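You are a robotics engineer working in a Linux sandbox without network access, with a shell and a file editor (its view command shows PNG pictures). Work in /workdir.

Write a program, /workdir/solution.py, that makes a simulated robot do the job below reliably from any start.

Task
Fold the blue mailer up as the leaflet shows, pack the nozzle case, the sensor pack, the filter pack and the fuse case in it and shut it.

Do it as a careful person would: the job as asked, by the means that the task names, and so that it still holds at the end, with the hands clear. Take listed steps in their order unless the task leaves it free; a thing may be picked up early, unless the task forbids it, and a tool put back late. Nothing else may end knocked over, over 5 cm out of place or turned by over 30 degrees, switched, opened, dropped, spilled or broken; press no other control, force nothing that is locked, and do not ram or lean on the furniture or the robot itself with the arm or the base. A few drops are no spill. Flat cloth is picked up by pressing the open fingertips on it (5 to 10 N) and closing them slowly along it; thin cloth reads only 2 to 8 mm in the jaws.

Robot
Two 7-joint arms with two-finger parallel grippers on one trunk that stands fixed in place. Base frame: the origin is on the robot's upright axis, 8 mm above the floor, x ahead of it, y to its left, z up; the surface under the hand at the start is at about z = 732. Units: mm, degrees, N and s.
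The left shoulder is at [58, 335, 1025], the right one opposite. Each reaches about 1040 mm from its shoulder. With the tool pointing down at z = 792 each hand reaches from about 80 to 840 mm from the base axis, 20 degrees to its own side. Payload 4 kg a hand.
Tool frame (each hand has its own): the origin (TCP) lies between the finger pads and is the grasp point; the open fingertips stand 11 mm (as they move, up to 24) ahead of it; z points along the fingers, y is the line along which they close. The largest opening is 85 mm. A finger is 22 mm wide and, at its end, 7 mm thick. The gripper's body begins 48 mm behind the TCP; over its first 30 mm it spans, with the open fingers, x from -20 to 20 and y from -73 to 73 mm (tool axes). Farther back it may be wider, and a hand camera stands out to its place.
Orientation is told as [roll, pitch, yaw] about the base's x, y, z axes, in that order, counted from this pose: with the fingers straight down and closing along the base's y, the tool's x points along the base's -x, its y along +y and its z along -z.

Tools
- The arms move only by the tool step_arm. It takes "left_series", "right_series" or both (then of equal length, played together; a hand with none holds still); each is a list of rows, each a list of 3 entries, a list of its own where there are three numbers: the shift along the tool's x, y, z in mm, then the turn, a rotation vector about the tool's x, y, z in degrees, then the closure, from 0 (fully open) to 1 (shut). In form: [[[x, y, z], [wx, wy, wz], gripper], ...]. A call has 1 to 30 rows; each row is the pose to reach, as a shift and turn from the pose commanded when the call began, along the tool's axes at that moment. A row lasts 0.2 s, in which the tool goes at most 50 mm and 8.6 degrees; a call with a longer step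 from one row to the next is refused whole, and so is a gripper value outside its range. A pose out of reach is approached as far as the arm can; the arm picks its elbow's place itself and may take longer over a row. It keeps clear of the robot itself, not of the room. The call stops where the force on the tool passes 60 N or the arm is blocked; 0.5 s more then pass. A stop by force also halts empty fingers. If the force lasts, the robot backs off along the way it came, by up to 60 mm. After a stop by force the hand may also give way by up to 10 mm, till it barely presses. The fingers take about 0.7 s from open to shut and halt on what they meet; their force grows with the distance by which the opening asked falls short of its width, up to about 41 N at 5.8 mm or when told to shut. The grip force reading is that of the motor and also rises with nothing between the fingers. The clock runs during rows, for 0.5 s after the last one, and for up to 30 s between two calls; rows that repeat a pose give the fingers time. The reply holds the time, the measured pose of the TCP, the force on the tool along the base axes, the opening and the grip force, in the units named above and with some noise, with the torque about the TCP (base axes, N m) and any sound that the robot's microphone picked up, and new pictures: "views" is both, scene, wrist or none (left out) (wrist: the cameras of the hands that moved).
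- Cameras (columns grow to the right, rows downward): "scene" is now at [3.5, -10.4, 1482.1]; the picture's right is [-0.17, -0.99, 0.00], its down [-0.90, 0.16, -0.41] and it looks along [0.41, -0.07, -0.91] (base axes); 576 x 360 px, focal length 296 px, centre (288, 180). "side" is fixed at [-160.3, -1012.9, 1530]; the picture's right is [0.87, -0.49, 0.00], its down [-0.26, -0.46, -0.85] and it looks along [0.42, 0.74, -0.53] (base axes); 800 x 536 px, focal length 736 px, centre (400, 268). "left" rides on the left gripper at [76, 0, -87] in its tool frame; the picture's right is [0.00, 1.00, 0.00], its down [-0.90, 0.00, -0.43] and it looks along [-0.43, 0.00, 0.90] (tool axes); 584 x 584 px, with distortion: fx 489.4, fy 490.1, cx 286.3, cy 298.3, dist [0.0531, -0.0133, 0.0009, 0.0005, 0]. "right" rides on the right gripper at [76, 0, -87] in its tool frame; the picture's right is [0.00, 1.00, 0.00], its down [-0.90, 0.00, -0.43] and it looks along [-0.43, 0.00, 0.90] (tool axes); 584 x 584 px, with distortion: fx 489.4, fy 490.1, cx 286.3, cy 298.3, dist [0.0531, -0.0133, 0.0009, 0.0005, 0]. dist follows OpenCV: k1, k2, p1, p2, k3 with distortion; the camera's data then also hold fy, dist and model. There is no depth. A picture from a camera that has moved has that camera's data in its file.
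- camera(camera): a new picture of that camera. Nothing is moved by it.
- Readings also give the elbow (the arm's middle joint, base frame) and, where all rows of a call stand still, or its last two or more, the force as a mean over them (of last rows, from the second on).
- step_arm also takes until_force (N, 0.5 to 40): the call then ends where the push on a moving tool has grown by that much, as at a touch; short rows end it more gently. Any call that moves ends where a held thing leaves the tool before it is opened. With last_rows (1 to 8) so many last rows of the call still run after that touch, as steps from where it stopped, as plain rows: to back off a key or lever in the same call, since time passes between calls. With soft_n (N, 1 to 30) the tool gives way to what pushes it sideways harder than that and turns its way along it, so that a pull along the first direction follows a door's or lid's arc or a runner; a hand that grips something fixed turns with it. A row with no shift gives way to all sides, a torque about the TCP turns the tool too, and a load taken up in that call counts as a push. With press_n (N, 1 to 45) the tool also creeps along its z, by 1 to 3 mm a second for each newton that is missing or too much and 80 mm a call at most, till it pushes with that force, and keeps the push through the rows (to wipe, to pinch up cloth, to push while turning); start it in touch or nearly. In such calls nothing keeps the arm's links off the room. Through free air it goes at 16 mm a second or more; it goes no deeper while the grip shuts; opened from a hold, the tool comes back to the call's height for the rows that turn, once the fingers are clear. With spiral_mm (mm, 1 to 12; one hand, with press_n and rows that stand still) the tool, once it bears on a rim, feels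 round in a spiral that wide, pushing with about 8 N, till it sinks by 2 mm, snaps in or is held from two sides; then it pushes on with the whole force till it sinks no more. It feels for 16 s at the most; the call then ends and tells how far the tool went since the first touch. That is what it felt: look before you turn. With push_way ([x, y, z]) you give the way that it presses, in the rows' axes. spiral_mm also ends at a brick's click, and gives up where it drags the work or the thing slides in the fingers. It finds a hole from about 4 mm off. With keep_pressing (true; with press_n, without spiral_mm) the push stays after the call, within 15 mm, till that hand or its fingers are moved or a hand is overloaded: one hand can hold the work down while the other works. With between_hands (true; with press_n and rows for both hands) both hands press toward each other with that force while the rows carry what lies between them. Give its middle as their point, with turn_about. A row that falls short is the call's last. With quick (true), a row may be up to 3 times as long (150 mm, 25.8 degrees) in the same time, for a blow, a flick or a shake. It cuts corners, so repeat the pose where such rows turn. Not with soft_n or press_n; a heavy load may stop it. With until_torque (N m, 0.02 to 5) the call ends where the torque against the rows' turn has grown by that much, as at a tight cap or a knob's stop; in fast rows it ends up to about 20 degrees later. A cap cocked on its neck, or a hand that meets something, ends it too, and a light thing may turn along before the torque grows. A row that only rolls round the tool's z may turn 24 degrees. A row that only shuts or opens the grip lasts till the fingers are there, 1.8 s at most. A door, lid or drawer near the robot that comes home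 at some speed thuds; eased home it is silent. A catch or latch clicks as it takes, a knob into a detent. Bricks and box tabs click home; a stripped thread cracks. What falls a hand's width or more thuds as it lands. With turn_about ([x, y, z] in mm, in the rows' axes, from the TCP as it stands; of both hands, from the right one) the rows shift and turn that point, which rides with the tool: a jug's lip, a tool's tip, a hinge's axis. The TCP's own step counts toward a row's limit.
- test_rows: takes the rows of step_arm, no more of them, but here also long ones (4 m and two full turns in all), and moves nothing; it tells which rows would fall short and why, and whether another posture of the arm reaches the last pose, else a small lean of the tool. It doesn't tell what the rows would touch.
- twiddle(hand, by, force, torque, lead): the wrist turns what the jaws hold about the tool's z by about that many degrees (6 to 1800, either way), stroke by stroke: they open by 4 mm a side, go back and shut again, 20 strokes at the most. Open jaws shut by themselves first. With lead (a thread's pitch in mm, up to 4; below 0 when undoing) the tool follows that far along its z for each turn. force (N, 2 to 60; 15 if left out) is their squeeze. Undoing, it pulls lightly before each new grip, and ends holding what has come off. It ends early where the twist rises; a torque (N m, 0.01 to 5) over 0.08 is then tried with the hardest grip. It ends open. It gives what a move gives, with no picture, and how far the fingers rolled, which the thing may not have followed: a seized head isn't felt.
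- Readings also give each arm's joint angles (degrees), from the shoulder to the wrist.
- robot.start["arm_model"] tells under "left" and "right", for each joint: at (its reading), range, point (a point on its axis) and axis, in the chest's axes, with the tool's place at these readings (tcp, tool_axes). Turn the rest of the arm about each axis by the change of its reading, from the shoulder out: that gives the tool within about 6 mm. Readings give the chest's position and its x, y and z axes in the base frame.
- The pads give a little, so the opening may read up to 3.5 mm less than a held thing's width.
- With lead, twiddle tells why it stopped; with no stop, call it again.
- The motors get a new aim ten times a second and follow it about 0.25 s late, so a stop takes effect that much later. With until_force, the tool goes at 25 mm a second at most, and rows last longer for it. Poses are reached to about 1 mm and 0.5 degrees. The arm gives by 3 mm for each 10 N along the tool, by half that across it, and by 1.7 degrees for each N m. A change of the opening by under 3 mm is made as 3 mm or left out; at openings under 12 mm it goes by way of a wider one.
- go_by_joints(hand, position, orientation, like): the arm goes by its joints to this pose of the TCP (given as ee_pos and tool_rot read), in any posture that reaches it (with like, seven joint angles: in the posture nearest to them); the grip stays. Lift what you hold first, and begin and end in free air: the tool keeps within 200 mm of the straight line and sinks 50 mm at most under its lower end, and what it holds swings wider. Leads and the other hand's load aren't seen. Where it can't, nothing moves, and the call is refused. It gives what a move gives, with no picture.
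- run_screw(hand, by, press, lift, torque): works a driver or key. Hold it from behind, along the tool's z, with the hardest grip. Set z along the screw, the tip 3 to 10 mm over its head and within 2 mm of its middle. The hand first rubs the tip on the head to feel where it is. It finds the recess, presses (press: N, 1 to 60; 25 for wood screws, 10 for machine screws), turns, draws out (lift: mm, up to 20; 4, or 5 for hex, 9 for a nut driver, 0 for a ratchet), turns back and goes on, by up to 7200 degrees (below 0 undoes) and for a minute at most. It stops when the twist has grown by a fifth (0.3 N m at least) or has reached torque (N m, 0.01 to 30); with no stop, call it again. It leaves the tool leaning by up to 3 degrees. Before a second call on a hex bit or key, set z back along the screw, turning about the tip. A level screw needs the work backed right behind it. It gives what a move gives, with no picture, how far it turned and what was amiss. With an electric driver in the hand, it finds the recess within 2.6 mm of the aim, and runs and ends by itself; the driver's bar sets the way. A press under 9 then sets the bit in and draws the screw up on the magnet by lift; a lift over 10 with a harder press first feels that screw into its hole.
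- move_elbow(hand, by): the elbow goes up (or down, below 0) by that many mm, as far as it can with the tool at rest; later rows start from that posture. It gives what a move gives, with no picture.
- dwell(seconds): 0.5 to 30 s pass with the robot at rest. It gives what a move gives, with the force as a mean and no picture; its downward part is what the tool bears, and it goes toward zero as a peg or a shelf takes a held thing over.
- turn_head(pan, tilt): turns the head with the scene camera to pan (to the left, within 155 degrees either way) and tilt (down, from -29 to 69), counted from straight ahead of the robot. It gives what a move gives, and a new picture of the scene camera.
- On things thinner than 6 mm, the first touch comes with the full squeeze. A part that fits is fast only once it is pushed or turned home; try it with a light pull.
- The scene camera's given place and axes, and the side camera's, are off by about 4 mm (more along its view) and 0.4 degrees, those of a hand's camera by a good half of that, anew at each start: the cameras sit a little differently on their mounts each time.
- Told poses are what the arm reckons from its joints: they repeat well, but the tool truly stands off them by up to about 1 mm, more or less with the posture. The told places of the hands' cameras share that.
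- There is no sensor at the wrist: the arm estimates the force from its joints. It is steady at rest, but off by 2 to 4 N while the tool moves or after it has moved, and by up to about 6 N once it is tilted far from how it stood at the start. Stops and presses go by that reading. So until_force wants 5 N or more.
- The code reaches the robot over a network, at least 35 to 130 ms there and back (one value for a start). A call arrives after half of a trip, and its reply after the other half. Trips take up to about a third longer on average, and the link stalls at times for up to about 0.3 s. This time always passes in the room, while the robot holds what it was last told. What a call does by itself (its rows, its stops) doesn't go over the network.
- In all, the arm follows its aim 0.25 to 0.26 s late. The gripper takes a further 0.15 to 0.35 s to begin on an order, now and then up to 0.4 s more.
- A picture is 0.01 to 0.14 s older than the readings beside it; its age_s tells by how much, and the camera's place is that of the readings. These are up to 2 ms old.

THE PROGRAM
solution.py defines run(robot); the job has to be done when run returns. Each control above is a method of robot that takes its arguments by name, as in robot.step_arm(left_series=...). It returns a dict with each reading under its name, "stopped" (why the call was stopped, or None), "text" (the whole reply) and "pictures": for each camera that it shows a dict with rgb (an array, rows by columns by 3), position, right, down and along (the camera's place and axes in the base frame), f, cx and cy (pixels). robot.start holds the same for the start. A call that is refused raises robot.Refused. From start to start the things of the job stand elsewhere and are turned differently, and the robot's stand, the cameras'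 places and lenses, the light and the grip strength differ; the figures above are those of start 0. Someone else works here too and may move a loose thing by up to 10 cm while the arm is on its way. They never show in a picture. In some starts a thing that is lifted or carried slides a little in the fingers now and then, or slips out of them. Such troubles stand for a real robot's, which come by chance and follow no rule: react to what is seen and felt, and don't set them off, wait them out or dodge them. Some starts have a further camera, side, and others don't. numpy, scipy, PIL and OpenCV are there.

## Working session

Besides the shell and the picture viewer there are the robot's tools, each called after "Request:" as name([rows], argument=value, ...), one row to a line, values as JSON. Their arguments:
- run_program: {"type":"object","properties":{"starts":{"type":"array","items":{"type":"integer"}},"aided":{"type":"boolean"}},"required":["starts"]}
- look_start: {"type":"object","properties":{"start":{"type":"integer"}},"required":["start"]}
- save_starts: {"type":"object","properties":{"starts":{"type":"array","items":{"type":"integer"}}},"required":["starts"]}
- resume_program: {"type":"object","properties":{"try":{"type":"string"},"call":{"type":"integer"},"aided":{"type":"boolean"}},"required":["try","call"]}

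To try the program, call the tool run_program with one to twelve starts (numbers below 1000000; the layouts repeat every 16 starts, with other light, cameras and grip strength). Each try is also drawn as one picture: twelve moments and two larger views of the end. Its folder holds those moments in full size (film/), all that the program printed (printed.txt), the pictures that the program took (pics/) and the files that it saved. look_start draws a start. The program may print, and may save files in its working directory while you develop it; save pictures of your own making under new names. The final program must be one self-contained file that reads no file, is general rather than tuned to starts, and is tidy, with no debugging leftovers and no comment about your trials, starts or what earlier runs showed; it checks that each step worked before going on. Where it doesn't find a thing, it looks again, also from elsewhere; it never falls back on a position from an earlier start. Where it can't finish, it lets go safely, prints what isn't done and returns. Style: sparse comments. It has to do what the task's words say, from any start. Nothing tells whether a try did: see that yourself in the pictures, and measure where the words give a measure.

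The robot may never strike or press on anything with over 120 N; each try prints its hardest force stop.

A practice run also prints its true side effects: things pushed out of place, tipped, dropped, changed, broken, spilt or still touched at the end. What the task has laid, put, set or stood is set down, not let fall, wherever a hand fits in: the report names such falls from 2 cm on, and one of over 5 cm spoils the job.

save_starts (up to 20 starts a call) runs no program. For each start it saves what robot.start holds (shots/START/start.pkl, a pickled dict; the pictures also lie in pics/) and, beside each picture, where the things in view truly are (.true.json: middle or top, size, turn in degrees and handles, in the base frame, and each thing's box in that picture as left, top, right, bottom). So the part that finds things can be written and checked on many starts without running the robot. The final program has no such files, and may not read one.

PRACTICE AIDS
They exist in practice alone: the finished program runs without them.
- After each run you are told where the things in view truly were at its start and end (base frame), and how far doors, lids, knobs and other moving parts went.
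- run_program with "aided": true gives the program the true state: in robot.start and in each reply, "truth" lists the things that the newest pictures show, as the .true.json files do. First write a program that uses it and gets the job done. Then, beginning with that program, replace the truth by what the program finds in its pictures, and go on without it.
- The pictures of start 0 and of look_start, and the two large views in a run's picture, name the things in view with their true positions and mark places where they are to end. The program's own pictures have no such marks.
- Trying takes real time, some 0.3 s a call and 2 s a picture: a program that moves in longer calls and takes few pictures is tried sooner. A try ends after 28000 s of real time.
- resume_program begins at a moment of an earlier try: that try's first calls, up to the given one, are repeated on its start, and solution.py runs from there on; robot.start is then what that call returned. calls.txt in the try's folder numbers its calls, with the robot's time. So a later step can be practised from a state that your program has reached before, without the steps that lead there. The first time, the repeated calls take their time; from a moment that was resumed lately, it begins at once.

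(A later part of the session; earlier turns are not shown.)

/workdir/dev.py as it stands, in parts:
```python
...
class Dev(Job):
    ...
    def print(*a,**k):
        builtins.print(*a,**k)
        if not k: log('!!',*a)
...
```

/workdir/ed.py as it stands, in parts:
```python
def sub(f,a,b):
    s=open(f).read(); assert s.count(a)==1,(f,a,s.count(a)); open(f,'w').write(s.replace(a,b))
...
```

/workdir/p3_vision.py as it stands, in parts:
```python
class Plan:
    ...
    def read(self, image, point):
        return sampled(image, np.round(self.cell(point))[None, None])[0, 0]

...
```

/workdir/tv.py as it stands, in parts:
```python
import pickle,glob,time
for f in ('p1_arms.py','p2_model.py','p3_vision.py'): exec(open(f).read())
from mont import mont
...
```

```bash
cd /workdir && sed -n 1,290p p4_job.py
```

```text
HOME_POSTURE = [-35, 20, -25, 100, 10, 62, 0]
EASY_REACH = 700
# Heights of the fingertips: on a pack, carrying it over other packs, over the walls, and clear of the lid.
GRIP_HEIGHT, LOW_LANE, HIGH_LANE, CRUISE = 6, 30, 78, 230
BESIDE = 200
OVERLOOK = Pose([0, -20, 110], grip_axes(-90), 85)
BLANK_MIDDLE = 55


class Bench(Arms):
    """The arms at work on the mailer: what is known of it, and moves in its frame."""

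    def __init__(self, robot):
        super().__init__(robot)
        self.state = {**dict.fromkeys(PANELS, 0.), 'x': 0., 'y': 0., 'z': 735., 'yaw': 0.}
        self.casts, self.views, self.packs, self.folds = {}, {}, {}, {}
        self.locked, self.packed = set(), set()
        self.backdrop = np.False_
        self.top = self.taken = self.goal = self.facing = self.front_hand = None

    @property
    def frame(self):
        return mailer_frame(self.state)

    def believe(self, place):
        self.state.update(x=place.origin[0], y=place.origin[1], yaw=place.yaw)

    def at(self, hand):
        return self.frame.get(self.aim[hand])

    def move(self, hand, poses, speed=200):
        self.go({hand: [self.frame.put(pose) for pose in poses]}, speed)

    def obstacles(self, but=None):
        raised = [corners for corners in panel_corners(self.state) if corners[:, 2].max() > self.state['z'] + 8]
        return raised + [pack.corners() for name, pack in self.packs.items() if name != but]

    def travel(self, hand, pose):
        """Goes straight to a pose, or over the top of the mailer where that is in the way."""
        now, obstacles = self.aim[hand], self.obstacles()
        if all(clearance(now.towards(pose, t, hand), obstacles) > 2 for t in np.linspace(0.05, 1, 20)):
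            self.go({hand: [pose]})
        else:
            self.go({hand: [end.raised(self.state['z'] + CRUISE - end.tip[2]) for end in (now, pose)] + [pose]})

    def view(self, camera):
        picture = self.robot.camera(camera=camera)['pictures'][camera]
        cast = self.casts.setdefault(camera, colour_cast(camera, picture['rgb']))
        self.views[camera] = View(camera, picture, cast, np.False_ if camera in HANDS else self.backdrop)
        return self.views[camera]

    def look(self, *searches):
        """Finds the mailer anew. Each search names creases that may have changed, with angles to try."""
        views = [self.view(camera) for camera in ('scene', *HANDS)]
        found = [fitted(views, self.state, searches)]
        if misfit(views[0], found[0]) > 0.02:
            yaws = self.state['yaw'] + np.arange(-180, 180, 5)
            found.append(fitted(views, best_place(views[0], self.state, yaws), searches))
        self.state = max(found, key=lambda state: support(views, state) + 200 * (state is found[0]))

    def look_again(self):
        before = self.frame
        self.look()
        if np.abs(rectangle(self.frame, 200, 110) - rectangle(before, 200, 110)).max() > 8:
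            raise Setback('the mailer has moved')

    def approach(self, hand, pose):
        """Comes to a pose above the work and makes sure that the mailer still lies there."""
        self.move(hand, [pose])
        if misfit(self.view('scene'), self.state) > 0.04:
            self.look_again()

    def packs_in(self, view, wanted=()):
        pads = np.array([aim.tip + aim.R @ (0, sign * (aim.w / 2 + 3), -behind) - view.position
                         for aim in self.aim.values() for sign in (1, -1) for behind in (10, 30)])

        def possible(point):
            ray = point + 16 * Z - view.position
            on_finger = np.linalg.norm(np.cross(pads, ray), axis=1).min() < 13 * np.linalg.norm(ray)
            return ROOM.read(self.top & ~self.taken, point) and not on_finger

        return find_packs(view, self.state, possible, wanted)

    def inspect(self, *searches):
        """Looks the mailer and the table over with both hands out of the way."""
        self.stand_by()
        self.look(*searches)
        scene = self.views['scene']
        if misfit(scene, self.state) > 0.15:
            raise Setback('the mailer does not look as expected')
        for name, pack in self.packs_in(scene).items():
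            label = self.packs.get(name, pack).at(0, 0, 16)
            if name not in self.packs or sampled(scene.table, scene.project(label, self.state)[None, None])[0, 0]:
                self.packs[name] = pack

    def go_home(self):
        for hand in HANDS:
            self.last = self.robot.go_by_joints(hand=hand, position=[400, -470 * SIDE[hand], 990],
                                                orientation=[0, 0, 180], like=HOME_POSTURE)
            self.aim[hand] = self.measured(hand, self.aim[hand].w)

    def station(self, hand):
        """Above the mailer on the hand's own side, with its camera looking at it."""
        side = SIDE[hand]
        middle = vec(np.clip(self.state['x'] - 10, 370, 560), np.clip(self.frame.at(0, BLANK_MIDDLE, 0)[1], -130, 130),
                     self.state['z'])
        return Pose(middle + vec(0, -160 * side, CRUISE), grip_axes(-80 * side, 0, -8 * side), 85)

    def stand_by(self):
        self.go({hand: [self.station(hand)] for hand in HANDS})
        for hand in HANDS:
            self.settle(hand)

    def holds(self, hand):
        return self.last[hand + '_grip_width'] > self.aim[hand].w + 1.4

    def withdraw(self):
        """Lets go of whatever the hands hold or press, and draws them up."""
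        for hand in sorted(HANDS, key=lambda hand: -self.aim[hand].tip[2]):
            width = min(self.measured(hand).w + 16, 85) if self.holds(hand) else self.aim[hand].w
            for _ in range(3):
                free = self.measured(hand).opened(width)
                rise = np.clip(self.state['z'] + CRUISE - free.tip[2], 0, 110)
                with suppress(Setback, self.robot.Refused):
                    self.go({hand: [free] * 4 + [free.moved((Z - free.R[:, 2]) * rise / 2)]}, 80)
                    break

    def feel(self, hand, pose):
        """Lets the fingertips down on the surface at pose, and tells how high they then stand."""
        self.move(hand, [pose.raised(6)])
        for depth in (4, 7, 10):
            self.move(hand, [pose.raised(-depth)], 25)
            height = self.frame.local(self.measured(hand, pose.w).tip)[2]
            if height > pose.tip[2] - depth + 1.8:
                return height
        raise Setback('the fingers feel no surface')

    def press(self, poses, force):
        """Presses the fingertips of one or both hands down; the poses are those of the first touch."""
        self.go({hand: [self.frame.put(pose.raised(5))] for hand, pose in poses.items()})
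        free = {hand: self.load(hand) for hand in poses}
        depth = dict.fromkeys(poses, 0.4 * force)
        for _ in range(4):
            self.go({hand: [self.frame.put(pose.raised(-depth[hand]))] for hand, pose in poses.items()}, 30)
            missing = {hand: force + free[hand] - self.load(hand) for hand in poses}
            if max(missing.values()) < 4:
                return
            depth = {hand: depth[hand] + min(6, 0.4 * missing[hand]) for hand in poses}
        raise Setback('the fingers find nothing to press on')

    def hold(self, hand, pose, force=38):
        self.approach(hand, pose.raised(80))
        self.press({hand: pose}, force)
        self.look_again()


class Handling(Bench):
    """Finds, grips and carries the packs."""

    def sight(self, camera, name):
        seen = self.packs_in(self.view(camera), [name])
        self.packs.update(seen)
        return name in seen

    def hand_for(self, name):
        return 'left' if self.packs[name].origin[1] > 0 else 'right'

    def search(self, name, first='left'):
        """Looks for a pack round the mailer, in it and over both ends of the table."""
        self.stand_by()
        self.look()
        for hand in (first, OTHER[first]):
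            side, station = SIDE[hand], self.station(hand)
            outward = [Pose([x, -y * side, self.state['z'] + 270], grip_axes(90 * side), 85)
                       for x, y in ((400, 250), (560, 280), (460, 460))]
            inside = [self.frame.put(OVERLOOK)] if len(self.locked) == 2 else []
            for pose in [station] + inside + outward:
                self.travel(hand, pose)
                if self.sight(hand, name):
                    return self.travel(hand, station)
            self.travel(hand, station)
        if not self.sight('scene', name):
            raise Setback(f'the {name} is nowhere to be seen')

    def grasp(self, name, ways):
        """Open jaws round a pack's sides or ends, as ways allows; None where there is no room for them."""
        pack, hand, obstacles = self.packs[name], self.hand_for(name), self.obstacles(but=name)
        side, leaflet = SIDE[hand], np.minimum(ROOM.distances(self.taken), 50)
        away = pack.origin[:2] - SHOULDER * (1, -side)
        lean = np.clip((np.linalg.norm(away) - EASY_REACH) / 4.5, 0, 30)
        # The wrist cannot turn its camera through the bearing of its own shoulder.
        shoulder = np.degrees(np.arctan2(away[1] * side, -away[0])) % 360
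        for gap, lengthwise in itertools.product((16, 7), ways):
            turns = wrapped(-side * pack.yaw + 90 * lengthwise + 45, 180) - 45 + vec(0, -180, 180)
            poses = [Pose(pack.at(0, 0, GRIP_HEIGHT - CARD / 2), grip_axes(-side * b), min(pack.size[1 - lengthwise] + gap, 85))
                     for b in turns if max(shoulder - 340, -205) < b < min(shoulder - 25, 140)]
            for pose in sorted(poses, key=lambda pose: -ROOM.read(leaflet, pose.tip + 80 * pose.R[:, 0])):
                pose = pose.turned(pose.tip, vec(away[1], -away[0], 0) / np.linalg.norm(away), lean)
                if min(clearance(pose.raised(z), obstacles) for z in (0, 50, 100)) > 2.5:
                    return pose, pack.size[1 - lengthwise]
        return None

    def pull_clear(self, name):
        """Draws a hemmed-in pack away from its neighbours with a fingertip."""
        pack, hand = self.packs[name], self.hand_for(name)
        away = (pack.origin - edge_points(self.obstacles(but=name))) * (1, 1, 0)
        away = (away / (np.linalg.norm(away, axis=1, keepdims=True) + 5) ** 5).sum(0)
        away *= 40 / np.linalg.norm(away)
        touches = [Pose(pack.at(0, 0, pack.size[2]) + away / 8, grip_axes(b * SIDE[hand]), 0) for b in (180, 90, 0, -90)]
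        touch = max(touches[abs(pack.origin[1]) > 200:], key=lambda pose: clearance(pose, self.obstacles(but=name)))
        self.travel(hand, touch.raised(80))
        self.press({hand: self.frame.get(touch)}, 10)
        self.go({hand: [self.aim[hand].moved(away)]}, 30)
        self.go({hand: [self.aim[hand].raised(90)]})
        self.packs[name] = Pack(pack.origin + 0.8 * away, pack.yaw, pack.size)
        self.go({hand: [self.aim[hand].opened(85)] * 4})
        self.sight(hand, name)

    def pick(self, name, ways):
        """Comes down on a pack in stages, looking again at each, and grips it."""
        height, hand = 100, self.hand_for(name)
        for _ in range(10):
            if hand != self.hand_for(name):
                self.travel(hand, self.station(hand))
            before, hand, grasp = self.packs[name], self.hand_for(name), self.grasp(name, ways)
            if grasp is None:
                self.pull_clear(name)
                height = 100
                continue
            wide, width = grasp
            if not height:
                break
            self.travel(hand, wide.raised(height).opened(85) if height == 100 else wide.raised(height))
            if not self.sight(hand, name):
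                self.travel(hand, wide.raised(CRUISE).opened(85))
                if not self.sight(hand, name):
                    self.search(name, hand)
            moved = np.linalg.norm(self.packs[name].origin - before.origin)
            height = 100 if moved > 25 else 0 if height < 100 and moved < 6 else 35
        else:
            raise Setback(f'the fingers cannot get at the {name}')
        self.travel(hand, wide.raised(25))
        self.go({hand: [wide.raised(25)] * 2 + [wide]}, 80)
        self.go({hand: [wide.opened(width - 3)] * 4})
        if not self.holds(hand) or abs(self.measured(hand).w - width) > 3:
            raise Setback(f'the fingers have missed the {name}')
        self.packed.discard(name)
        return hand, self.aim[hand]

    def carry(self, hand, name, poses, speed=150):
        self.carrying = True
        try:
            self.go({hand: poses}, speed)
        finally:
            self.carrying = False
            self.packs[name].origin[:2] = self.aim[hand].tip[:2]
        if not self.holds(hand):
            raise Setback(f'the {name} has slipped out of the fingers')

    def way_out(self, hand):
        """Leads a held pack to just above the open table, over the mailer's walls if need be."""
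        now = self.aim[hand]
        low = now.raised(self.state['z'] + LOW_LANE - now.tip[2])
        if not self.state['front'] or abs(now.tip[1] - self.state['y']) > BESIDE - 5:
            return [low]
        beside = low.moved(Y * (self.state['y'] - BESIDE * SIDE[hand] - now.tip[1]))
        return [low.raised(HIGH_LANE - LOW_LANE), beside.raised(HIGH_LANE - LOW_LANE), beside]

    def set_down(self, hand, name, down):
        self.carry(hand, name, self.way_out(hand) + [down.raised(LOW_LANE - GRIP_HEIGHT), down.raised(0.5)], 100)
        free = down.raised(0.5).opened(min(down.w + 18, 85))
        self.go({hand: [free] * 4 + [free.raised(25), down.raised(110).opened(85)]})
        self.sight(hand, name)


class Setup(Handling):
    """Finds everything, makes room and brings the mailer to where both hands can fold it."""

    def survey(self):
        self.backdrop = np.False_
        self.go_home()
        for pan, tilt in ((0, 58), (25, 58), (-25, 58), (0, 45)):
            self.robot.turn_head(pan=pan, tilt=tilt)
            view = self.view('scene')
            self.state = refined([view], best_place(view, self.state, range(0, 360, 6)), {'x': 20, 'y': 20, 'z': 12, 'yaw': 6})
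            if misfit(view, self.state) < 0.06:
                break
        else:
```

```bash
cd /workdir && sed -n 290,502p p4_job.py
```

```text
        else:
            raise Setback('the flat mailer is not in sight')
        mailer = ndimage.binary_dilation(filled(view.card.shape, view.outlines(self.state)), iterations=5)
        self.backdrop = ndimage.binary_dilation(view.card & ~mailer, iterations=3)
        self.calibrate(view)
        self.top, self.taken = table_map(view, self.state)
        self.packs = self.packs_in(view)
        self.inspect()
        for name in PACKS:
            if name not in self.packs:
                self.search(name)
        self.plan_places()

    def calibrate(self, scene):
        """Learns how the cameras sit from views of the blank, and the table's height by touch."""
        views, middle = [scene], np.clip(self.frame.at(0, BLANK_MIDDLE, 0), (400, -110, 0), (530, 110, 2000))
        for bearing, offset in ((-170, (-110, 120, 230)), (0, (60, 120, 230)), (90, (0, 140, 270))):
            self.go({hand: [Pose(middle + offset * vec(1, -side, 1), grip_axes(-bearing * side), 85)]
                     for hand, side in SIDE.items()})
            self.wait(0.5)
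            views += [self.view(hand) for hand in HANDS]
        mounts = {(view.camera, i): (4 if i < 3 else 0.4) * (0.55 if view.camera in HANDS else 1)
                  for view in views for i in range(6)}
        loose, unfixed = {**mounts, 'x': 20, 'y': 20, 'yaw': 5}, dict.fromkeys(mounts, 0.)
        state = refined(views, {**self.state, **unfixed}, {**loose, 'z': 12})
        if max(misfit(view, state) for view in views) > 0.04:
            raise Setback('the views of the blank disagree')
        self.state, heights = state, []
        for hand, pose in self.drag_poses(0).items():
            self.approach(hand, pose.raised(40))
            heights.append(self.feel(hand, pose) - CARD)
            self.approach(hand, pose.raised(40))
        self.state = refined(views, {**state, **unfixed, 'z': state['z'] + max(heights)}, loose)

    def plan_places(self):
        """Where the mailer is to lie: sideways on for its long walls, then with its lid to the back."""
        x, y = ROOM.grid[..., 0], ROOM.grid[..., 1]
        edge = x[self.top & (np.abs(y) < 10)].min()
        leaflet = x[self.taken & (np.abs(y) < 330) & (x > edge + 250)].min(initial=2000)
        yaw = 0 if abs(wrapped(self.state['yaw'])) < 90 else 180
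        self.goal = Frame([max(min(460, leaflet - 255), edge + 125), -BLANK_MIDDLE * cosd(yaw), self.state['z']], yaw)
        self.facing = Frame([max(min(445, leaflet - 240), edge + 100), 0, self.state['z']], -90)
        self.front_hand = 'left' if yaw else 'right'

    def at_goal(self, place):
        shift = self.goal.origin - place.origin
        return -14 < shift[0] < 32 and abs(shift[1]) < 35 and abs(wrapped(self.goal.yaw - place.yaw)) < 8

    def stroke(self, place, lost=0):
        """The blank's places along the next drag, away from the leaflet first; lost is the fingers' slip."""
        now, goal = (Frame(frame.at(0, BLANK_MIDDLE, 0), frame.yaw) for frame in (place, self.goal))
        if goal.origin[0] < now.origin[0] - 20:
            goal = Frame([goal.origin[0], *now.origin[1:]], now.yaw)
        elif abs(wrapped(goal.yaw - now.yaw)) > 50:
            goal = now.towards(goal, 0.5)
        length = np.linalg.norm(rectangle(goal, 130, 130) - rectangle(now, 130, 130), axis=1).mean()
        middles = [now.towards(goal, t) for t in np.linspace(0, 1 + lost / length + lost / 100, 9)]
        return [Frame(middle.at(0, -BLANK_MIDDLE, 0), middle.yaw) for middle in middles]

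    def drag_poses(self, angle):
        middle = Frame(self.frame.at(0, BLANK_MIDDLE, 0), angle)
        return {hand: self.frame.get(middle.put(Pose([0, -92 * side, CARD], grip_axes(-70 * side), 85)))
                for hand, side in SIDE.items()}

    def drag_blank(self):
        places = self.stroke(self.frame, 10)
        poses = self.drag_poses((places[0].yaw - places[-1].yaw) / 2)
        self.go({hand: [self.frame.put(pose.raised(40))] for hand, pose in poses.items()})
        self.approach('left', poses['left'].raised(40))
        self.press(poses, 15)
        self.go({hand: [place.put(self.at(hand)) for place in places[1:]] for hand in HANDS}, 30)
        self.go({hand: [self.aim[hand].raised(40)] for hand in HANDS}, 100)
        self.believe(self.stroke(self.frame)[-1])

    def lead_mailer(self):
        """Takes the mailer by its front wall and slides it to its place."""
        hand, start = self.front_hand, self.frame
        grip = Pose([0, -56.5, 28], grip_axes(90 - 90 * SIDE[hand]), 0)
        self.approach(hand, grip.opened(34).raised(70))
        self.move(hand, [grip.opened(w) for w in (34, 24, 18, 14, 10, 6, 0, 0, 0)], 100)
        if not self.holds(hand):
            raise Setback('the fingers have missed the front wall')
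        self.go({hand: [start.towards(self.goal, t).put(grip.raised(0.5)) for t in np.linspace(0.1, 1, 10)]}, 80)
        self.believe(self.goal)
        self.move(hand, [grip.opened(34)] * 4 + [grip.opened(34).raised(80)], 100)

    def work_area(self):
        """The part of the table that the mailer and the hands folding it have yet to sweep over."""
        places = [self.frame]
        while not self.at_goal(places[-1]):
            places += self.stroke(places[-1])
        places += [places[-1].towards(self.facing, t) for t in np.linspace(0, 1, 9)]
        flat = {**dict.fromkeys(PANELS, 0.), 'z': 0}
        return ROOM.cover([corners for place in places for corners in panel_corners(
            {**flat, 'x': place.origin[0], 'y': place.origin[1], 'yaw': place.yaw})])

    def make_room(self):
        """Sets aside one pack that is in the way, hemmed in or far off; false if there is none."""
        room = ROOM.distances(self.work_area())
        for name in sorted(self.packs.keys() - self.packed, key=lambda name: -abs(self.packs[name].origin[1])):
            pack, hand, lengthwise = self.packs[name], self.hand_for(name), SPOTS[name][1]
            if (min(ROOM.read(room, corner) for corner in pack.corners()) > (0 if len(self.locked) == 2 else 32)
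                    and self.grasp(name, [lengthwise]) and stretch(hand, pack.origin) < EASY_REACH):
                continue
            others = ROOM.cover([self.packs[other].corners() for other in self.packs.keys() - {name}])
            free = ((room > 85) & (ROOM.distances(others) > 70) & (ROOM.distances(~self.top) > 60)
                    & (ROOM.distances(self.taken) > 130) & (np.abs(stretch(hand, ROOM.grid) - 440) < 200)
                    & (np.abs(ROOM.grid[..., 1] + 300 * SIDE[hand]) < 230))
            if free.any():
                spot = min(ROOM.grid[free], key=lambda spot: np.linalg.norm(spot - pack.origin[:2]))
                holder, grip = self.pick(name, [lengthwise, not lengthwise])
                unmoved = holder == hand and np.linalg.norm((grip.tip - pack.origin)[:2]) < 150
                self.set_down(holder, name, grip.moved(vec(*spot - grip.tip[:2], 0)) if unmoved else grip)
                self.travel(holder, self.station(holder))
                return True
        return False

    def arrange(self):
        for _ in range(15):
            if not self.make_room():
                if self.at_goal(self.frame):
                    return
                if self.state['front'] > 62:
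                    self.lead_mailer()
                else:
                    self.drag_blank()
            self.inspect()
        raise Setback('the mailer does not come to its place')


class Walls(Setup):
    """Raises the long walls. The card springs back, so each crease is folded well past its angle."""

    def pry(self, hand, crease, length, squeeze, top):
        """Bears on the edge of a flat panel and lifts it by friction, till a finger fits under it."""
        def edge(inset, z):
            reach = np.sqrt(length ** 2 - z ** 2) - inset
            return crease.finger(crease.point * (1, 1, 0) + reach * crease.out + Z * z * (1 - inset / length), 90)

        self.move(hand, [edge(-7, 0).raised(70)])
        floor = self.feel(hand, edge(-7, 0))
        rises = [z for z in (-1.5, -1.5, -1, 0, 1, 2, 3.5, 6, 9, 14, 20, 27, 35, 45, 60, 80) if z < top] + [top] * 7
        way = [edge(0, -1.5), edge(squeeze / 2, -1.5)] + [edge(squeeze, z) for z in rises]
        self.move(hand, [pose.raised(floor) for pose in way], 100)
        self.move(hand, [edge(0, top * 0.7), edge(-10, 0).raised(top / 2), edge(-10, 3)], 150)

    def next_fold(self, name, first, wanted):
        """How far to fold a crease, from how far it sprang back the last time."""
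        if name in self.folds and self.state[name] > wanted - 30:
            self.folds[name] = min(self.folds[name] + (wanted - self.state[name]) / 0.65, 170)
        else:
            self.folds[name] = first
        return self.folds[name]

    def raise_front(self):
        hand, rest = self.front_hand, self.state['front']
        x = -35 * SIDE[hand]
        crease, fold = Crease([x, -56.5, 1.3], -Y), self.next_fold('front', 149, 85)

        def push(angle):
            slope = np.interp(angle, [15, 45, 70, 120], [90, 65, 62, 72])
            if angle > 62:
                return crease.finger(crease.face(angle, 45), slope)
            return crease.finger(crease.face(angle, np.interp(angle, [15, 45], [54, 57])) - 13.5 * crease.along(slope), slope)

        self.hold(OTHER[hand], Pose([x, 25, 7.5], grip_axes(90, 0, 25), 85))
        if rest < 15:
            self.pry(hand, crease, 57, 10, 35)
        else:
            self.move(hand, [push(15).moved(vec(0, -12, 70))])
        self.move(hand, [push(15).moved(-9 * Y)] + [push(a) for a in (15, 15, 17, *np.arange(20, fold, 5), fold)], 80)
        self.wait(5)
        self.move(hand, [push(a) for a in np.arange(fold - 10, 64, -15)] + [push(65).moved(vec(0, -30, 70))], 150)
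        self.move(OTHER[hand], [self.at(OTHER[hand]).raised(90)])

    def front_is_up(self):
        self.inspect({'front': range(0, 110, 4)})
        return self.state['front'] > 78

    def raise_back(self):
        """The lid meets the holding hand on the way, which sets it back out of the way of later steps."""
        hand, rest = OTHER[self.front_hand], self.state['back']
        crease, fold = Crease([0, 56.5, 1.3], Y), self.next_fold('back', 158, 83)

        def wedge(angle):
            slope = np.interp(angle, [6, 20, 45], [80, 50, 45])
            return crease.finger(crease.face(angle, np.interp(angle, [6, 40, 75], [215, 213, 208]))
                                 - np.interp(angle, [6, 20], [14, 20]) * crease.along(slope), slope)

        def push(angle):
            return crease.finger(crease.face(angle, 52), 45)

        self.hold(OTHER[hand], Pose([0, -9, 7], grip_axes(-90, 0, -22), 85))
        if rest < 40:
            if rest < 8:
                self.pry(hand, crease, 217, 6, 105)
            else:
                self.move(hand, [wedge(6).moved(vec(0, 20, 150)), wedge(6).moved(20 * Y)])
            self.move(hand, [wedge(a) for a in range(6, 79, 4)], 150)
        else:
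            self.move(hand, [push(40).moved(vec(0, 200, 130)), push(40).moved(vec(0, 90, 10)), push(40)])
        self.move(hand, [push(78)], 100)
        self.move(hand, [push(a) for a in (*np.arange(80, fold, 5), fold)], 80)
        self.wait(5)
        self.move(hand, [push(a) for a in np.arange(fold - 20, 64, -15)]
                  + [push(65).moved(vec(0, 70, 30)), push(65).moved(vec(0, 170, 130))], 150)
        self.move(OTHER[hand], [self.at(OTHER[hand]).raised(100)])

    def back_is_up(self):
        self.inspect({'back': range(0, 100, 6), 'lid': range(-42, 13, 6)}, *({ear: range(-54, 1, 6)} for ear in EARS))
        if self.state['back'] > 75:
            self.goal = self.facing
        return self.goal is self.facing
```

```bash
cd /workdir && cat p5_sides.py p6_lid.py p9_run.py dev.py b.sh lg.sh ed.py
```

```text
def across_side(side, pad, lean, w, forward=10):
    """Jaws astride a side wall; pad is the inner fingertip's distance from the middle and its height."""
    R = turn(Y, side * lean) @ grip_axes(90, 0, -forward)
    tip = vec(side * pad[0], 0, pad[1] + 11 * sind(forward))
    return Pose(tip + vec(side * cosd(lean), 0, -sind(lean)) * w / 2, R, w)


def rolling(side, angle, radius, outer_pad, lean=0, rise=0):
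    """The inner finger on a side's inner wall, which points along angle (270 is straight down)."""
    hinge = vec(np.interp(angle, [165, 270], [96, 91.4]), np.interp(angle, [165, 270], [60, 59]) + rise)
    pad = hinge + radius * vec(cosd(angle), sind(angle)) + 1.3 * vec(sind(angle), -cosd(angle))
    return across_side(side, pad, lean, (outer_pad - pad[0]) / cosd(lean))


class Sides(Walls):
    """Turns the ears in and rolls the side walls over them."""

    def fold_ear(self, hand, wall):
        side, back = SIDE[hand], wall == 'back'
        end = 1 if back else -1
        crease = Crease([95 * side, end * (56.5 + 16 * cosd(self.state[wall])), 14], X * side, -Y * end)

        def push(angle):
            R = grip_axes(90 - 90 * side, side * back * np.interp(angle, [60, 120], [45, 0]),
                          np.interp(angle, [20, 80, 140, 165], [0, -15, -15, -22] if back else [0, 0, 0, 8]))
            return Pose(crease.point + 40 * crease.along(angle) + 13.8 * crease.behind(angle), R, 0)

        first = min(self.state[f'{hand} {wall} ear'], 45) - 25
        beside = push(first).moved(45 * side * X)
        self.move(hand, [beside.raised(100), beside, push(first)])
        self.move(hand, [push(a) for a in range(-75, 166, 15) if a > first], 150)
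        self.wait(3)
        self.move(hand, [push(a) for a in range(150, 69, -15)]
                  + [push(60).moved(20 * side * X), push(60).moved(vec(50 * side, 0, 100))], 150)
        self.state[f'{hand} {wall} ear'] = 92

    def fold_ears(self, hand):
        side = SIDE[hand]
        self.hold(OTHER[hand], Pose([-25 * side, -5, 7.5], grip_axes(90 + 90 * side, -25 * side), 0))
        for wall in ('back', 'front'):
            self.fold_ear(hand, wall)
        self.move(OTHER[hand], [self.at(OTHER[hand]).raised(100)])

    def ears_are_in(self, hand):
        ears = [ear for ear in EARS if hand in ear]
        self.inspect(*({ear: range(-54, 61, 6)} for ear in ears))
        for ear in ears:
            angle, plainness = ear_angle([self.views[camera] for camera in HANDS], self.state, ear)
            self.state[ear] = angle if plainness > 0.45 else min(self.state[ear], 60)
        return min(self.state[ear] for ear in ears) > 85

    def hold_ears(self, hand):
        """Pinches both ears of one end and wipes them down, which sets the long walls upright."""
        pinch = Pose([95 * SIDE[hand], 0, 18], grip_axes(-90), 0)
        wide = pinch.opened(40)
        self.approach(hand, wide.raised(100))
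        self.move(hand, [wide] + [pinch.opened(w) for w in (20, 10, 0, 0, 0)])
        self.press({hand: pinch.raised(-5)}, 35)
        self.state.update(front=90, back=90)
        self.look_again()
        if not self.holds(hand):
            raise Setback('the fingers have missed the ears')

    def hold_side(self, hand):
        pinch = Pose([95 * SIDE[hand], 0, 36], grip_axes(90), 0)
        self.approach(hand, pinch.opened(30).raised(70))
        self.move(hand, [pinch.opened(30)] + [pinch] * 4 + [pinch.raised(z) for z in (-3, -6, -9)])
        self.look_again()

    def lift_side(self, hand):
        """Lifts the side's far end, which also breaks in its top crease, then pushes it up and over."""
        side = SIDE[hand]
        foot, top = Crease([98 * side, 0, 1.3], X * side), Crease([96 * side, 0, 59], X * side)

        def end(x, z, slope=90):
            return foot.finger(vec(x * side, 0, z), slope)

        def wedge(angle):
            stops = [1, 5, 12, 22, 35]
            return foot.finger(foot.face(angle, np.interp(angle, stops, [116, 108, 94, 88, 86])),
                               np.interp(angle, stops, [85, 70, 52, 50, 45]))

        def over(angle):
            return top.finger(top.face(angle, np.interp(angle, [95, 165], [30, 34])), np.interp(angle, [100, 165], [45, 90]))

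        self.move(hand, [end(225, 70)])
        floor = self.feel(hand, end(225, 0))
        way = ([(217.5, -1.5), (213.5, -1.5)] + [(210.5, z) for z in (-1.5, -1.5, -1, 0, 1, 2, 3.5, 6, 9, 14)]
               + [(209.5, 20), (207.5, 30), (203, 40), (196, 49), (186, 56, 88)] + [(174, 58, 85)] * 5)
        self.move(hand, [end(*stop).raised(floor) for stop in way], 70)
        self.move(hand, [end(200, 40), end(218, 15), end(224, 3)], 150)
        self.move(hand, [wedge(a).raised(floor + 1.5) for a in (1, 5, 12, 17, 22)], 100)
        self.move(hand, [wedge(a) for a in (28, 35, 42, 48)], 100)
        self.move(hand, [wedge(a) for a in (56, 64, 72, 80, 88)], 100)
        self.move(hand, [over(a) for a in range(95, 166, 10)], 100)

    def roll_side(self, hand):
        """Rolls the inner wall down against the outer one, pinches the two and seats the tabs."""
        side = SIDE[hand]
        self.move(hand, [across_side(side, (63, 67), 0, 0)], 100)
        way = [(168, 35, 116)] * 2 + [(180, 41, 112, 8), (195, 42, 104, 8), (210, 44, 101, 4)]
        self.move(hand, [rolling(side, *stop) for stop in way], 50)
        way = [(225, 46, 102), (240, 48, 104, -5), (250, 49, 106, -9)] + [(258, 49, 105.5, -9, 2)] * 3
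        pinch = rolling(side, 270, 49, 105.5, -9, 4)
        self.move(hand, [rolling(side, *stop) for stop in way] + [pinch.opened(12.5)] * 4 + [pinch.opened(7)] * 4, 25)
        strip = across_side(side, (93, 61), 0, 0, 0)
        self.move(hand, [pinch.opened(30)] * 5 + [pinch.opened(30).raised(60), strip.raised(18)], 100)
        self.press({hand: strip}, 28)
        self.move(hand, [strip.raised(60)])

    def fold_side(self, hand):
        other = OTHER[hand]
        if other in self.locked:
            self.hold_side(other)
        else:
            self.hold_ears(other)
        self.lift_side(hand)
        if other not in self.locked:
            self.go({other: [self.aim[other].raised(self.measured(other, 0).tip[2] - self.aim[other].tip[2] + 1.5)]}, 25)
        self.clicks = 0
        self.roll_side(hand)
        self.state.update({hand + ' outer': 90, hand + ' top': 90, hand + ' inner': 90, 'front': 90, 'back': 89})
        free = self.frame.get(self.measured(other, 0)).opened(30)
        self.move(other, [free] * 5 + [free.raised(90)], 100)

    def side_is_locked(self, hand):
        outer, top, inner = (f'{hand} {part}' for part in ('outer', 'top', 'inner'))
        self.inspect({outer: range(0, 91, 15), top: range(0, 91, 30), inner: range(0, 91, 30)})
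        if self.clicks and self.state[outer] > 84:
            self.state.update(dict.fromkeys((outer, top, inner, hand + ' front ear', hand + ' back ear'), 90))
            self.locked.add(hand)
            self.clicks = 0
        return hand in self.locked


LID = Crease([0, 56.5, 58.5], Z, -Y)
LID_DEPTH = 109.3


def lid_grip(side, lid, height, w=0, flap=0):
    """Jaws astride the lid, this far up from its crease, and turned with the flap about the flap's crease."""
    pose = Pose(LID.point + 45 * side * X + height * LID.along(lid), turn(X, lid) @ grip_axes(90 - 90 * side), w)
    return pose.turned(LID.point + LID_DEPTH * LID.along(lid), X, flap)


def wing_push(side, lid, angle):
    crease = Crease(LID.point + 87 * side * X + 64 * LID.along(lid), X * side, LID.along(lid + 90))
    R = turn(X, lid) @ grip_axes(90, side * np.interp(angle, [0, 90], [25, 15]), -np.interp(angle, [0, 90, 150], [3, 8, 12]))
    return Pose(crease.point + np.interp(angle, [0, 60], [32, 36]) * crease.along(angle)
                + np.interp(angle, [0, 45, 90], [12.5, 10, 7]) * crease.behind(angle), R, 0)


def flap_push(lid, flap):
    angle = lid + flap
    root = LID.point + LID_DEPTH * LID.along(lid) + 1.5 * LID.behind(angle)
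    lean = np.interp(angle, [90, 175], [0, 20])
    R = grip_axes(90, 0, -lean)
    if angle <= 90 + lean:
        return Pose(root + 44 * LID.along(angle) + 11 * R[:, 0], R, 0)
    give = np.interp(lid, [20, 50, 66, 75], [0, 3, 3, 0])
    return Pose(root + 22 * LID.along(angle) - give * LID.along(lid) - 11 * R[:, 0], R, 0)


class Lid(Sides):
    """Bends the wings and the flap, fills the box and shuts it."""

    def bend_wing(self, hand):
        side, other, lid = SIDE[hand], OTHER[hand], -12
        grip, start = lid_grip(-side, lid, 98), wing_push(side, lid, -25)
        to_edge = 160 * (LID.along(self.state['lid'] + self.state['back'] - 90) - LID.along(lid))
        astride, half = grip.moved(to_edge).opened(55), grip.moved(to_edge / 2)
        above = astride.moved(85 * LID.along(lid))
        self.move(hand, [start.moved(vec(90 * side, 25, 100))])
        self.approach(other, above)
        self.move(other, [astride, half.opened(30), grip.opened(10), grip, grip, grip])
        if not self.holds(other):
            raise Setback('the fingers have missed the lid')
        self.move(hand, [start.moved(50 * side * X), start])
        self.move(hand, [wing_push(side, lid, a) for a in range(-15, 151, 15)], 120)
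        self.wait(2)
        self.move(hand, [wing_push(side, lid, a) for a in range(135, 44, -15)] + [wing_push(side, lid, 45).moved(vec(70 * side, 0, 100))])
        self.move(other, [grip.opened(20)] * 3 + [half.opened(55), above])
        self.state[hand + ' wing'] = 88

    def wing_is_bent(self, hand):
        self.inspect({hand + ' wing': range(0, 111, 5)})
        return self.state[hand + ' wing'] > 80

    def hold_box(self):
        R = grip_axes(180, -25)
        self.hold('left', Pose(vec(-99.5, -5, 60) + 4 * R[:, 0], R, 60), 35)

    def release_box(self):
        free = self.frame.get(self.measured('left'))
        self.move('left', [free.raised(3), free.raised(70)], 100)

    def bend_flap(self):
        lid = -27
        astride = lid_grip(1, -12, 124, 40).moved(150 * (LID.along(self.state['lid'] + self.state['back'] - 90) - LID.along(-12)))
        self.hold_box()
        self.move('right', [astride.raised(60), astride] + [lid_grip(1, lid, 124, w, 8) for w in (15, 0, 0, 0, 0)])
        self.move('right', [lid_grip(1, lid, 124, 0, flap) for flap in range(12, 97, 6)])
        self.wait(2)
        self.move('right', [lid_grip(1, lid, *stop) for stop in ((124, 10, 80), (124, 20, 60), (124, 40, 45), (185, 40, 45))])
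        self.state['flap'] = 50
        self.release_box()

    def flap_is_bent(self):
        self.inspect({'flap': range(0, 91, 6), 'lid': range(-40, 1, 5)})
        return self.state['flap'] > 38

    def spread_packs(self, hand):
        """Parts the two end packs with the backs of the fingers, to leave room for those in the middle."""
        middle = Pose([4, 4, 9], OVERLOOK.R, 0)
        self.travel(hand, self.frame.put(OVERLOOK))
        self.approach(hand, middle.raised(70))
        self.move(hand, [middle.raised(70)] * 3 + [middle])
        self.move(hand, [middle.opened(w) for w in (20, 30, 38, 46, 52, 58, 58, 58, 58, 45, 45)] + [middle.opened(45).raised(70)])

    def put_in(self, name):
        (x, y), lengthwise = SPOTS[name]
        hand, grip = self.pick(name, [lengthwise])
        held = (self.packs[name].corners() - grip.tip) @ grip.R
        lane = [Pose(point, OVERLOOK.R, grip.w) for point in (
            (BESIDE * SIDE[hand], -20, LOW_LANE), (BESIDE * SIDE[hand], -20, HIGH_LANE), (x, -20, HIGH_LANE),
            (x, min(y, 4), HIGH_LANE))]
        try:
            self.look_again()
            self.carry(hand, name, self.way_out(hand) + [self.frame.put(pose) for pose in lane], 200)
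            self.look_again()
            slide, _, tilt = slide_in_fingers(self.views[hand], self.state, name, self.measured(hand), held)
            if abs(slide) > 10 or abs(tilt) > 20:
                raise Setback(f'the {name} has shifted in the fingers')
            down = Pose([x, y + slide, CARD + GRIP_HEIGHT + 0.3], OVERLOOK.R, grip.w)
            over = lane[-1].moved(Y * slide)
            self.carry(hand, name, [self.frame.put(pose) for pose in (over, over.raised(-40), down.raised(22), down.raised(8))], 100)
            self.carry(hand, name, [self.frame.put(down)], 25)
            if self.frame.get(self.measured(hand)).tip[2] > down.tip[2] + 5:
                raise Setback(f'something lies under the {name}')
        except Setback:
            if self.holds(hand):
                self.set_down(hand, name, grip)
            raise
        free = grip.w + 8
        self.move(hand, [down.opened(free)] * 4 + [down.opened(free).raised(22), over.opened(free)], 100)
        self.packs[name] = Pack(self.frame.at(x, y, CARD / 2), self.state['yaw'] + 90 * (not lengthwise), self.packs[name].size)
        self.packed.add(name)
        if self.packed == {name for name, (_, lengthwise) in SPOTS.items() if not lengthwise}:
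            self.spread_packs(hand)
        self.move(hand, [OVERLOOK] * 2)
        self.look()
        self.packs.update(self.packs_in(self.views[hand], self.packed))
        self.move(hand, [Pose([160 * SIDE[hand], -40, 200], OVERLOOK.R, 85)])

    def lies_inside(self, name):
        """Whether a pack is in the box and leaves room for the wings and the flap."""
        corners = np.array([self.frame.local(corner) for corner in self.packs[name].corners()])
        return np.abs(corners[:, 0]).max() < 85 and corners[:, 1].min() > -48 and corners[:, 1].max() < 58

    def is_packed(self, name):
        self.inspect()
        self.packed = set(filter(self.lies_inside, self.packed))
        return name in self.packed

    def tuck_flap(self):
        """Pushes the lid over by its flap, which is kept bent so that it passes inside the front wall."""
        lid, flap = self.state['lid'] + self.state['back'] - 93, self.state['flap'] - 8
        start = flap_push(lid, flap).moved(25 * LID.behind(lid + flap))
        self.move('right', [start.raised(40), start])
        way = [(-20, 55), (-10, 65), (0, 75), (10, 81), (20, 88), (30, 97), (40, 105), (50, 112), (58, 117), (64, 117),
               (70, 113), (75, 105)]
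        self.move('right', [flap_push(lid, flap)] + [flap_push(*stop) for stop in way if stop[0] > lid + 3], 50)
        self.wait(2)
        clear = self.at('right').moved(-22 * Y)
        self.move('right', [clear, clear.raised(50)])
        self.state.update(lid=72, flap=101)
        self.look({'lid': range(-30, 91, 6), 'flap': (60, 100)})

    def shut(self):
        self.hold_box()
        if self.state['lid'] < 64:
            self.tuck_flap()
        if self.state['lid'] < 64:
            raise Setback('the flap has missed the inside of the front wall')
        top = Pose([0, -35, 58], grip_axes(90), 0)
        self.move('right', [top.raised(50)])
        self.move('right', [top.raised(5)], 40)
        self.press({'right': top}, 12)
        self.wait(4)
        self.move('right', [top.raised(100)])
        self.state.update(lid=90, flap=90)
        self.release_box()

    def is_shut(self):
        self.inspect({'lid': range(-30, 91, 4), 'flap': (60, 90)})
        return self.state['lid'] + self.state['back'] > 176


class Job(Lid):
    def steps(self):
        """Each step: what it is for, its moves, and the check that tells whether they worked."""
        def each(text, act, check, things):
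            return [(text.format(thing), partial(act, thing), partial(check, thing)) for thing in things]

        return [('find the mailer and the packs', self.survey, lambda: self.goal is not None),
                ('raise the front wall', self.raise_front, self.front_is_up),
                ('raise the back wall', self.raise_back, self.back_is_up),
                *each('turn the {} ears in', self.fold_ears, self.ears_are_in, HANDS),
                *each('lock the {} side', self.fold_side, self.side_is_locked, HANDS),
                *each('bend the {} wing', self.bend_wing, self.wing_is_bent, HANDS),
                ('bend the flap', self.bend_flap, self.flap_is_bent),
                *each('pack the {}', self.put_in, self.is_packed, PACKS),
                ('shut the lid', self.shut, self.is_shut)]

    def guarded(self, action):
        try:
            return action()
        except (Setback, self.robot.Refused) as trouble:
            print('Setback:', trouble)
            self.withdraw()
            return False

    def attempt(self, act, check):
        def arranged_act():
            if self.goal:
                self.arrange()
            act()

        for _ in range(6):
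            self.guarded(arranged_act)
            if self.guarded(check):
                return True
        return False


def run(robot):
    job = Job(robot)
    steps = job.steps()
    for i, (_, act, check) in enumerate(steps):
        if not job.attempt(act, check):
            job.withdraw()
            print('Not done:', ', '.join(what for what, _, _ in steps[i:]))
            return
    print('The mailer is folded, packed and shut.')


# ---- dev
import pickle, os, json, sys, time
CFG=json.load(open('/workdir/cfg.json'))
NAMES={'front wall':'front','back wall':'back','lid':'lid','tuck flap':'flap'}
for _h in HANDS: NAMES.update({_h+' outer wall':_h+' outer',_h+' wall top':_h+' top',_h+' inner wall':_h+' inner',_h+' front ear':_h+' front ear',_h+' back ear':_h+' back ear',_h+' lid wing':_h+' wing'})
def short(n): return ''.join(w[0].upper() if w in HANDS else w[0] for w in n.split()) if ' ' in n else n
class Spy:
    def __init__(s,robot,n): s.r,s.n,s.start,s.Refused,s.T,s.fresh=robot,n,robot.start,robot.Refused,{},{}; s.eat(robot.start)
    def eat(s,o):
        s.fresh={t['name'].replace('blue mailer ',''):t for t in o.get('truth') or []}
        for n in ('blue mailer',*PACKS):
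            if n in s.fresh and n in s.T and np.linalg.norm(vec(*s.fresh[n]['centre'])-s.T[n]['centre'])>12: log('    ~~',s.n,n,I(s.T[n]['centre']),'->',I(s.fresh[n]['centre']),'tilt',s.fresh[n]['tilt'])
        s.T.update(s.fresh)
    def __getattr__(s,k):
        def f(**kw):
            o=getattr(s.r,k)(**kw); s.n+=1; s.eat(o)
            if k!='camera':
                for l in o['text'].split('\n'):
                    if not (l.startswith(('left_','right_','clock','chest','head pan','camera','picture')) or 'joints allow' in l or not l.strip()): log('    >>',s.n,l[:230])
            return o
        return f
LOG=open('log.txt','w')
def log(*a): print(*a,file=LOG,flush=True)
def I(v,d=0): return ','.join('%.*f'%(d,x) for x in v)
class Dev(Job):
    def angs(s): return ' '.join('%s=%.0f'%(short(NAMES[n]),v['now']) for n,v in sorted(s.robot.fresh.items()) if 'now' in v and abs(v['now'])>.6)
    def caller(s):
        f=sys._getframe(2); o=[]
        while f and f.f_code.co_name not in('attempt','run','<lambda>'):
            if f.f_code.co_name not in('move','go'): o.append("%s:%d"%(f.f_code.co_name,f.f_lineno-f.f_code.co_firstlineno))
            f=f.f_back
        return o[0]
    def note(s,hands,tag):
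        o='%d t%.0f %s'%(s.robot.n,s.last['clock'],tag); F=s.frame
        for h in hands: m=s.measured(h); o+=' |%s %s w%.1f F%s'%(h[0],I(F.local(m.tip),1),m.w,I(F.R.T@s.last[h+'_wrist_force']))
        m=s.robot.fresh.get('blue mailer')
        if m: o+=' M%s y%.0f%s'%(I(F.local(vec(*m['centre']))[:2]),wrapped(m['yaw']-F.yaw),' TILT%d'%m['tilt'] if m['tilt'] else '')
        log(o,s.angs())
    def go(s,ways,speed=200):
        try: super().go(ways,speed)
        finally: s.note(ways,s.caller())
    def wait(s,t): super().wait(t); s.note(HANDS,'wait')
    def go_home(s): super().go_home(); log('home',*[I(s.last[h+'_joint angles']) for h in HANDS])
    def stand_by(s): super().stand_by(); log('  joints',*[I(s.last[h+'_joint angles']) for h in HANDS])
    def look(s,*a,**k):
        before=dict(s.state); t0=time.process_time()
        try: return super().look(*a,**k)
        finally:
            T=s.robot.T; m=T.get('blue mailer'); F=s.frame
            log('  LOOK',s.robot.n,I(F.origin,1),'%.1f'%F.yaw,'err %s %.1f'%(I(F.local(vec(*m['centre']))-Z*1.4,1),wrapped(m['yaw']-F.yaw)) if m else '','mis',I([misfit(v,s.state) for v in s.views.values()],3),
                ' '.join('%s=%.0f/%.0f'%(short(k),s.state[k],T.get(n,{}).get('now',np.nan)) for n,k in NAMES.items() if abs(s.state[k])>1 or abs(T.get(n,{}).get('now',0))>1),'%.1fs'%(time.process_time()-t0))
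            os.makedirs('looks',exist_ok=True); pickle.dump((before,s.state,s.casts,T),open('looks/%03d.pkl'%s.robot.n,'wb'))
    def packs_in(s,view,wanted=()):
        r=super().packs_in(view,wanted); T=s.robot.T
        if wanted or len(r)<4-len(s.packed): log('  SEE',s.robot.n,view.camera[0],*['%s %s e%s'%(n[:3],I(p.origin[:2]),I(p.origin[:2]-T[n]['centre'][:2]) if n in T else '') for n,p in r.items()],*['MISSED '+n for n in wanted if n not in r])
        return r
_slide=slide_in_fingers
def slide_in_fingers(*a): r=_slide(*a); log('  SLIDE',I(r,1)); return r
def run(robot):
    global print
    import builtins
    def print(*a,**k):
        builtins.print(*a,**k)
        if not k: log('!!',*a)
    saved=pickle.load(open('/workdir/'+CFG['resume'],'rb')) if robot.start['clock']>1 else None
    job=Dev(Spy(robot,saved['n'] if saved else 0))
    def enc(v):
        if isinstance(v,Pack): return ('Pack',v.origin,v.yaw,v.size)
        if isinstance(v,Frame): return ('Frame',v.origin,v.yaw)
        if isinstance(v,Pose): return ('Pose',v.tip,v.R,v.w)
        return {k:enc(x) for k,x in v.items()} if isinstance(v,dict) else v
    def dec(v):
        if isinstance(v,tuple) and v and isinstance(v[0],str) and v[0] in('Frame','Pose','Pack'): return globals()[v[0]](*v[1:])
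        return {k:dec(x) for k,x in v.items()} if isinstance(v,dict) else v
    if saved: job.__dict__.update(dec(saved['job'])); job.robot.T={**saved['T'],**job.robot.T}
    if os.path.exists('/workdir/exp.py'): exec(open('/workdir/exp.py').read(),{**globals(),'job':job,'s':job}); return
    done=[]
    for i,(what,step,check) in enumerate(job.steps()):
        if saved and i<saved['i']+CFG.get('shift',0): continue
        if i>0:
            Arms.wait(job,.5); log('== CHECKPOINT %d call %d: %s'%(i,job.robot.n,what))
            pickle.dump(dict(i=i,n=job.robot.n,T=job.robot.T,job=enc({k:v for k,v in job.__dict__.items() if k not in('robot','last','views')})),open('cp%d.pkl'%i,'wb'))
        if i>=CFG.get('stop',99): break
        n=[0]
        def counted(): n[0]+=1; return step()
        ok=job.attempt(counted,check); done.append('%d:%d@%d'%(i,n[0],job.robot.n+1))
        if not ok: print('FAILED',what); break
    else:
        Arms.wait(job,.5); pickle.dump(dict(i=i+1,n=job.robot.n,T=job.robot.T,job=enc({k:v for k,v in job.__dict__.items() if k not in('robot','last','views')})),open('cp%d.pkl'%(i+1),'wb'))
    print('tries',*done)
#!/bin/bash
# usage: b.sh [stop] [resume checkpoint]
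cd /workdir; echo "{\"stop\": ${1:-99}, \"resume\": \"$2\", \"shift\": ${3:-0}}" > cfg.json
cat p[1-9]*.py dev.py > solution.py; python3 -m py_compile solution.py
#!/bin/bash
# lg.sh run from to : log lines of calls from..to
awk -v a=$2 -v b=$3 '/^[0-9]+ t/{n=$1} n>=a&&n<=b' /workdir/runs/$1/log.txt | grep -v joints | sed 's/<[a-z_]*:[0-9]*//' | cut -c1-${4:-200}
def sub(f,a,b):
    s=open(f).read(); assert s.count(a)==1,(f,a,s.count(a)); open(f,'w').write(s.replace(a,b))
def fn(f,name,new):
    """replace a def (method or function) by new text"""
    import re
    s=open(f).read(); m=re.search(r'^( *)def '+name+r'\(.*?(?=\n\n+(?:\1|)(?:def |class |@|[A-Z_]+ = )|\n*\Z)',s,re.S|re.M); assert m,name
    open(f,'w').write(s[:m.start()]+new.strip('\n')+s[m.end():])
```

```bash
cd /workdir && python3 - <<'E'
from ed import *
sub('p1_arms.py','import re\n','import re\nfrom contextlib import suppress\n')
sub('p4_job.py','return self.goal is self.facing','return self.goal.yaw == self.facing.yaw')
E
cat > lint.py <<'E'
import ast,builtins,sys,symtable,re
src=''.join(open(f).read() for f in sorted(__import__('glob').glob('/workdir/p[1-9]*.py')))
t=symtable.symtable(src,'s','exec'); top={s.get_name() for s in t.get_symbols() if s.is_assigned() or s.is_imported() or s.is_namespace()}
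used=set()
def walk(t):
    for s in t.get_symbols():
        if s.is_global() and s.is_referenced():
            used.add(s.get_name())
            if s.get_name() not in top and not hasattr(builtins,s.get_name()): print('undefined',s.get_name(),t.get_name())
        if t.get_type()=='function' and s.is_local() and not s.is_referenced() and not s.get_name().startswith(('_','.')) and not any(s.get_name() in [x.get_name() for x in c.get_symbols()] for c in t.get_children()): print('unused local',s.get_name(),t.get_name())
    for c in t.get_children(): walk(c)
walk(t); print('unused globals',top-used-{'run'})
tree=ast.parse(src)
defs={n.name for c in ast.walk(tree) if isinstance(c,ast.ClassDef) for n in c.body if isinstance(n,ast.FunctionDef)}
st={n.attr for n in ast.walk(tree) if isinstance(n,ast.Attribute) and isinstance(n.ctx,ast.Store)}
ld={n.attr for n in ast.walk(tree) if isinstance(n,ast.Attribute) and isinstance(n.ctx,ast.Load)}
sl={n.attr for n in ast.walk(tree) if isinstance(n,ast.Attribute) and isinstance(n.value,ast.Name) and n.value.id=='self'}
print('undefined self.',sl-defs-st); print('unused attrs',{d for d in defs|st if d not in ld and not d.startswith('__')})
print('long',[i+1 for i,l in enumerate(src.split('\n')) if len(l)>120].__len__(), 'lines',src.count('\n'))
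E
python3 lint.py; ./b.sh; ls runs | tail -5
```

```text
unused local i play
unused local k go
unused local place rectangle
unused local length rectangle
unused local width rectangle
unused local z rectangle
unused local state placed
unused local eye best_place
unused local area slide_in_fingers
unused local but obstacles
unused local free press
unused local depth press
unused local side search
unused local shoulder grasp
unused local gap grasp
unused local middle calibrate
unused local bearing calibrate
unused local offset calibrate
unused local middle drag_poses
unused local start lead_mailer
unused local flat work_area
unused local floor pry
unused local hand ears_are_in
unused local wedge lift_side
unused local over lift_side
unused local floor lift_side
unused local lid bend_flap
unused local text each
unused local act each
unused local check each
unused globals set()
undefined self. set()
unused attrs set()
long 19 lines 1461
055_start1
055_start13
056_start12
056_start13
057_start13
```

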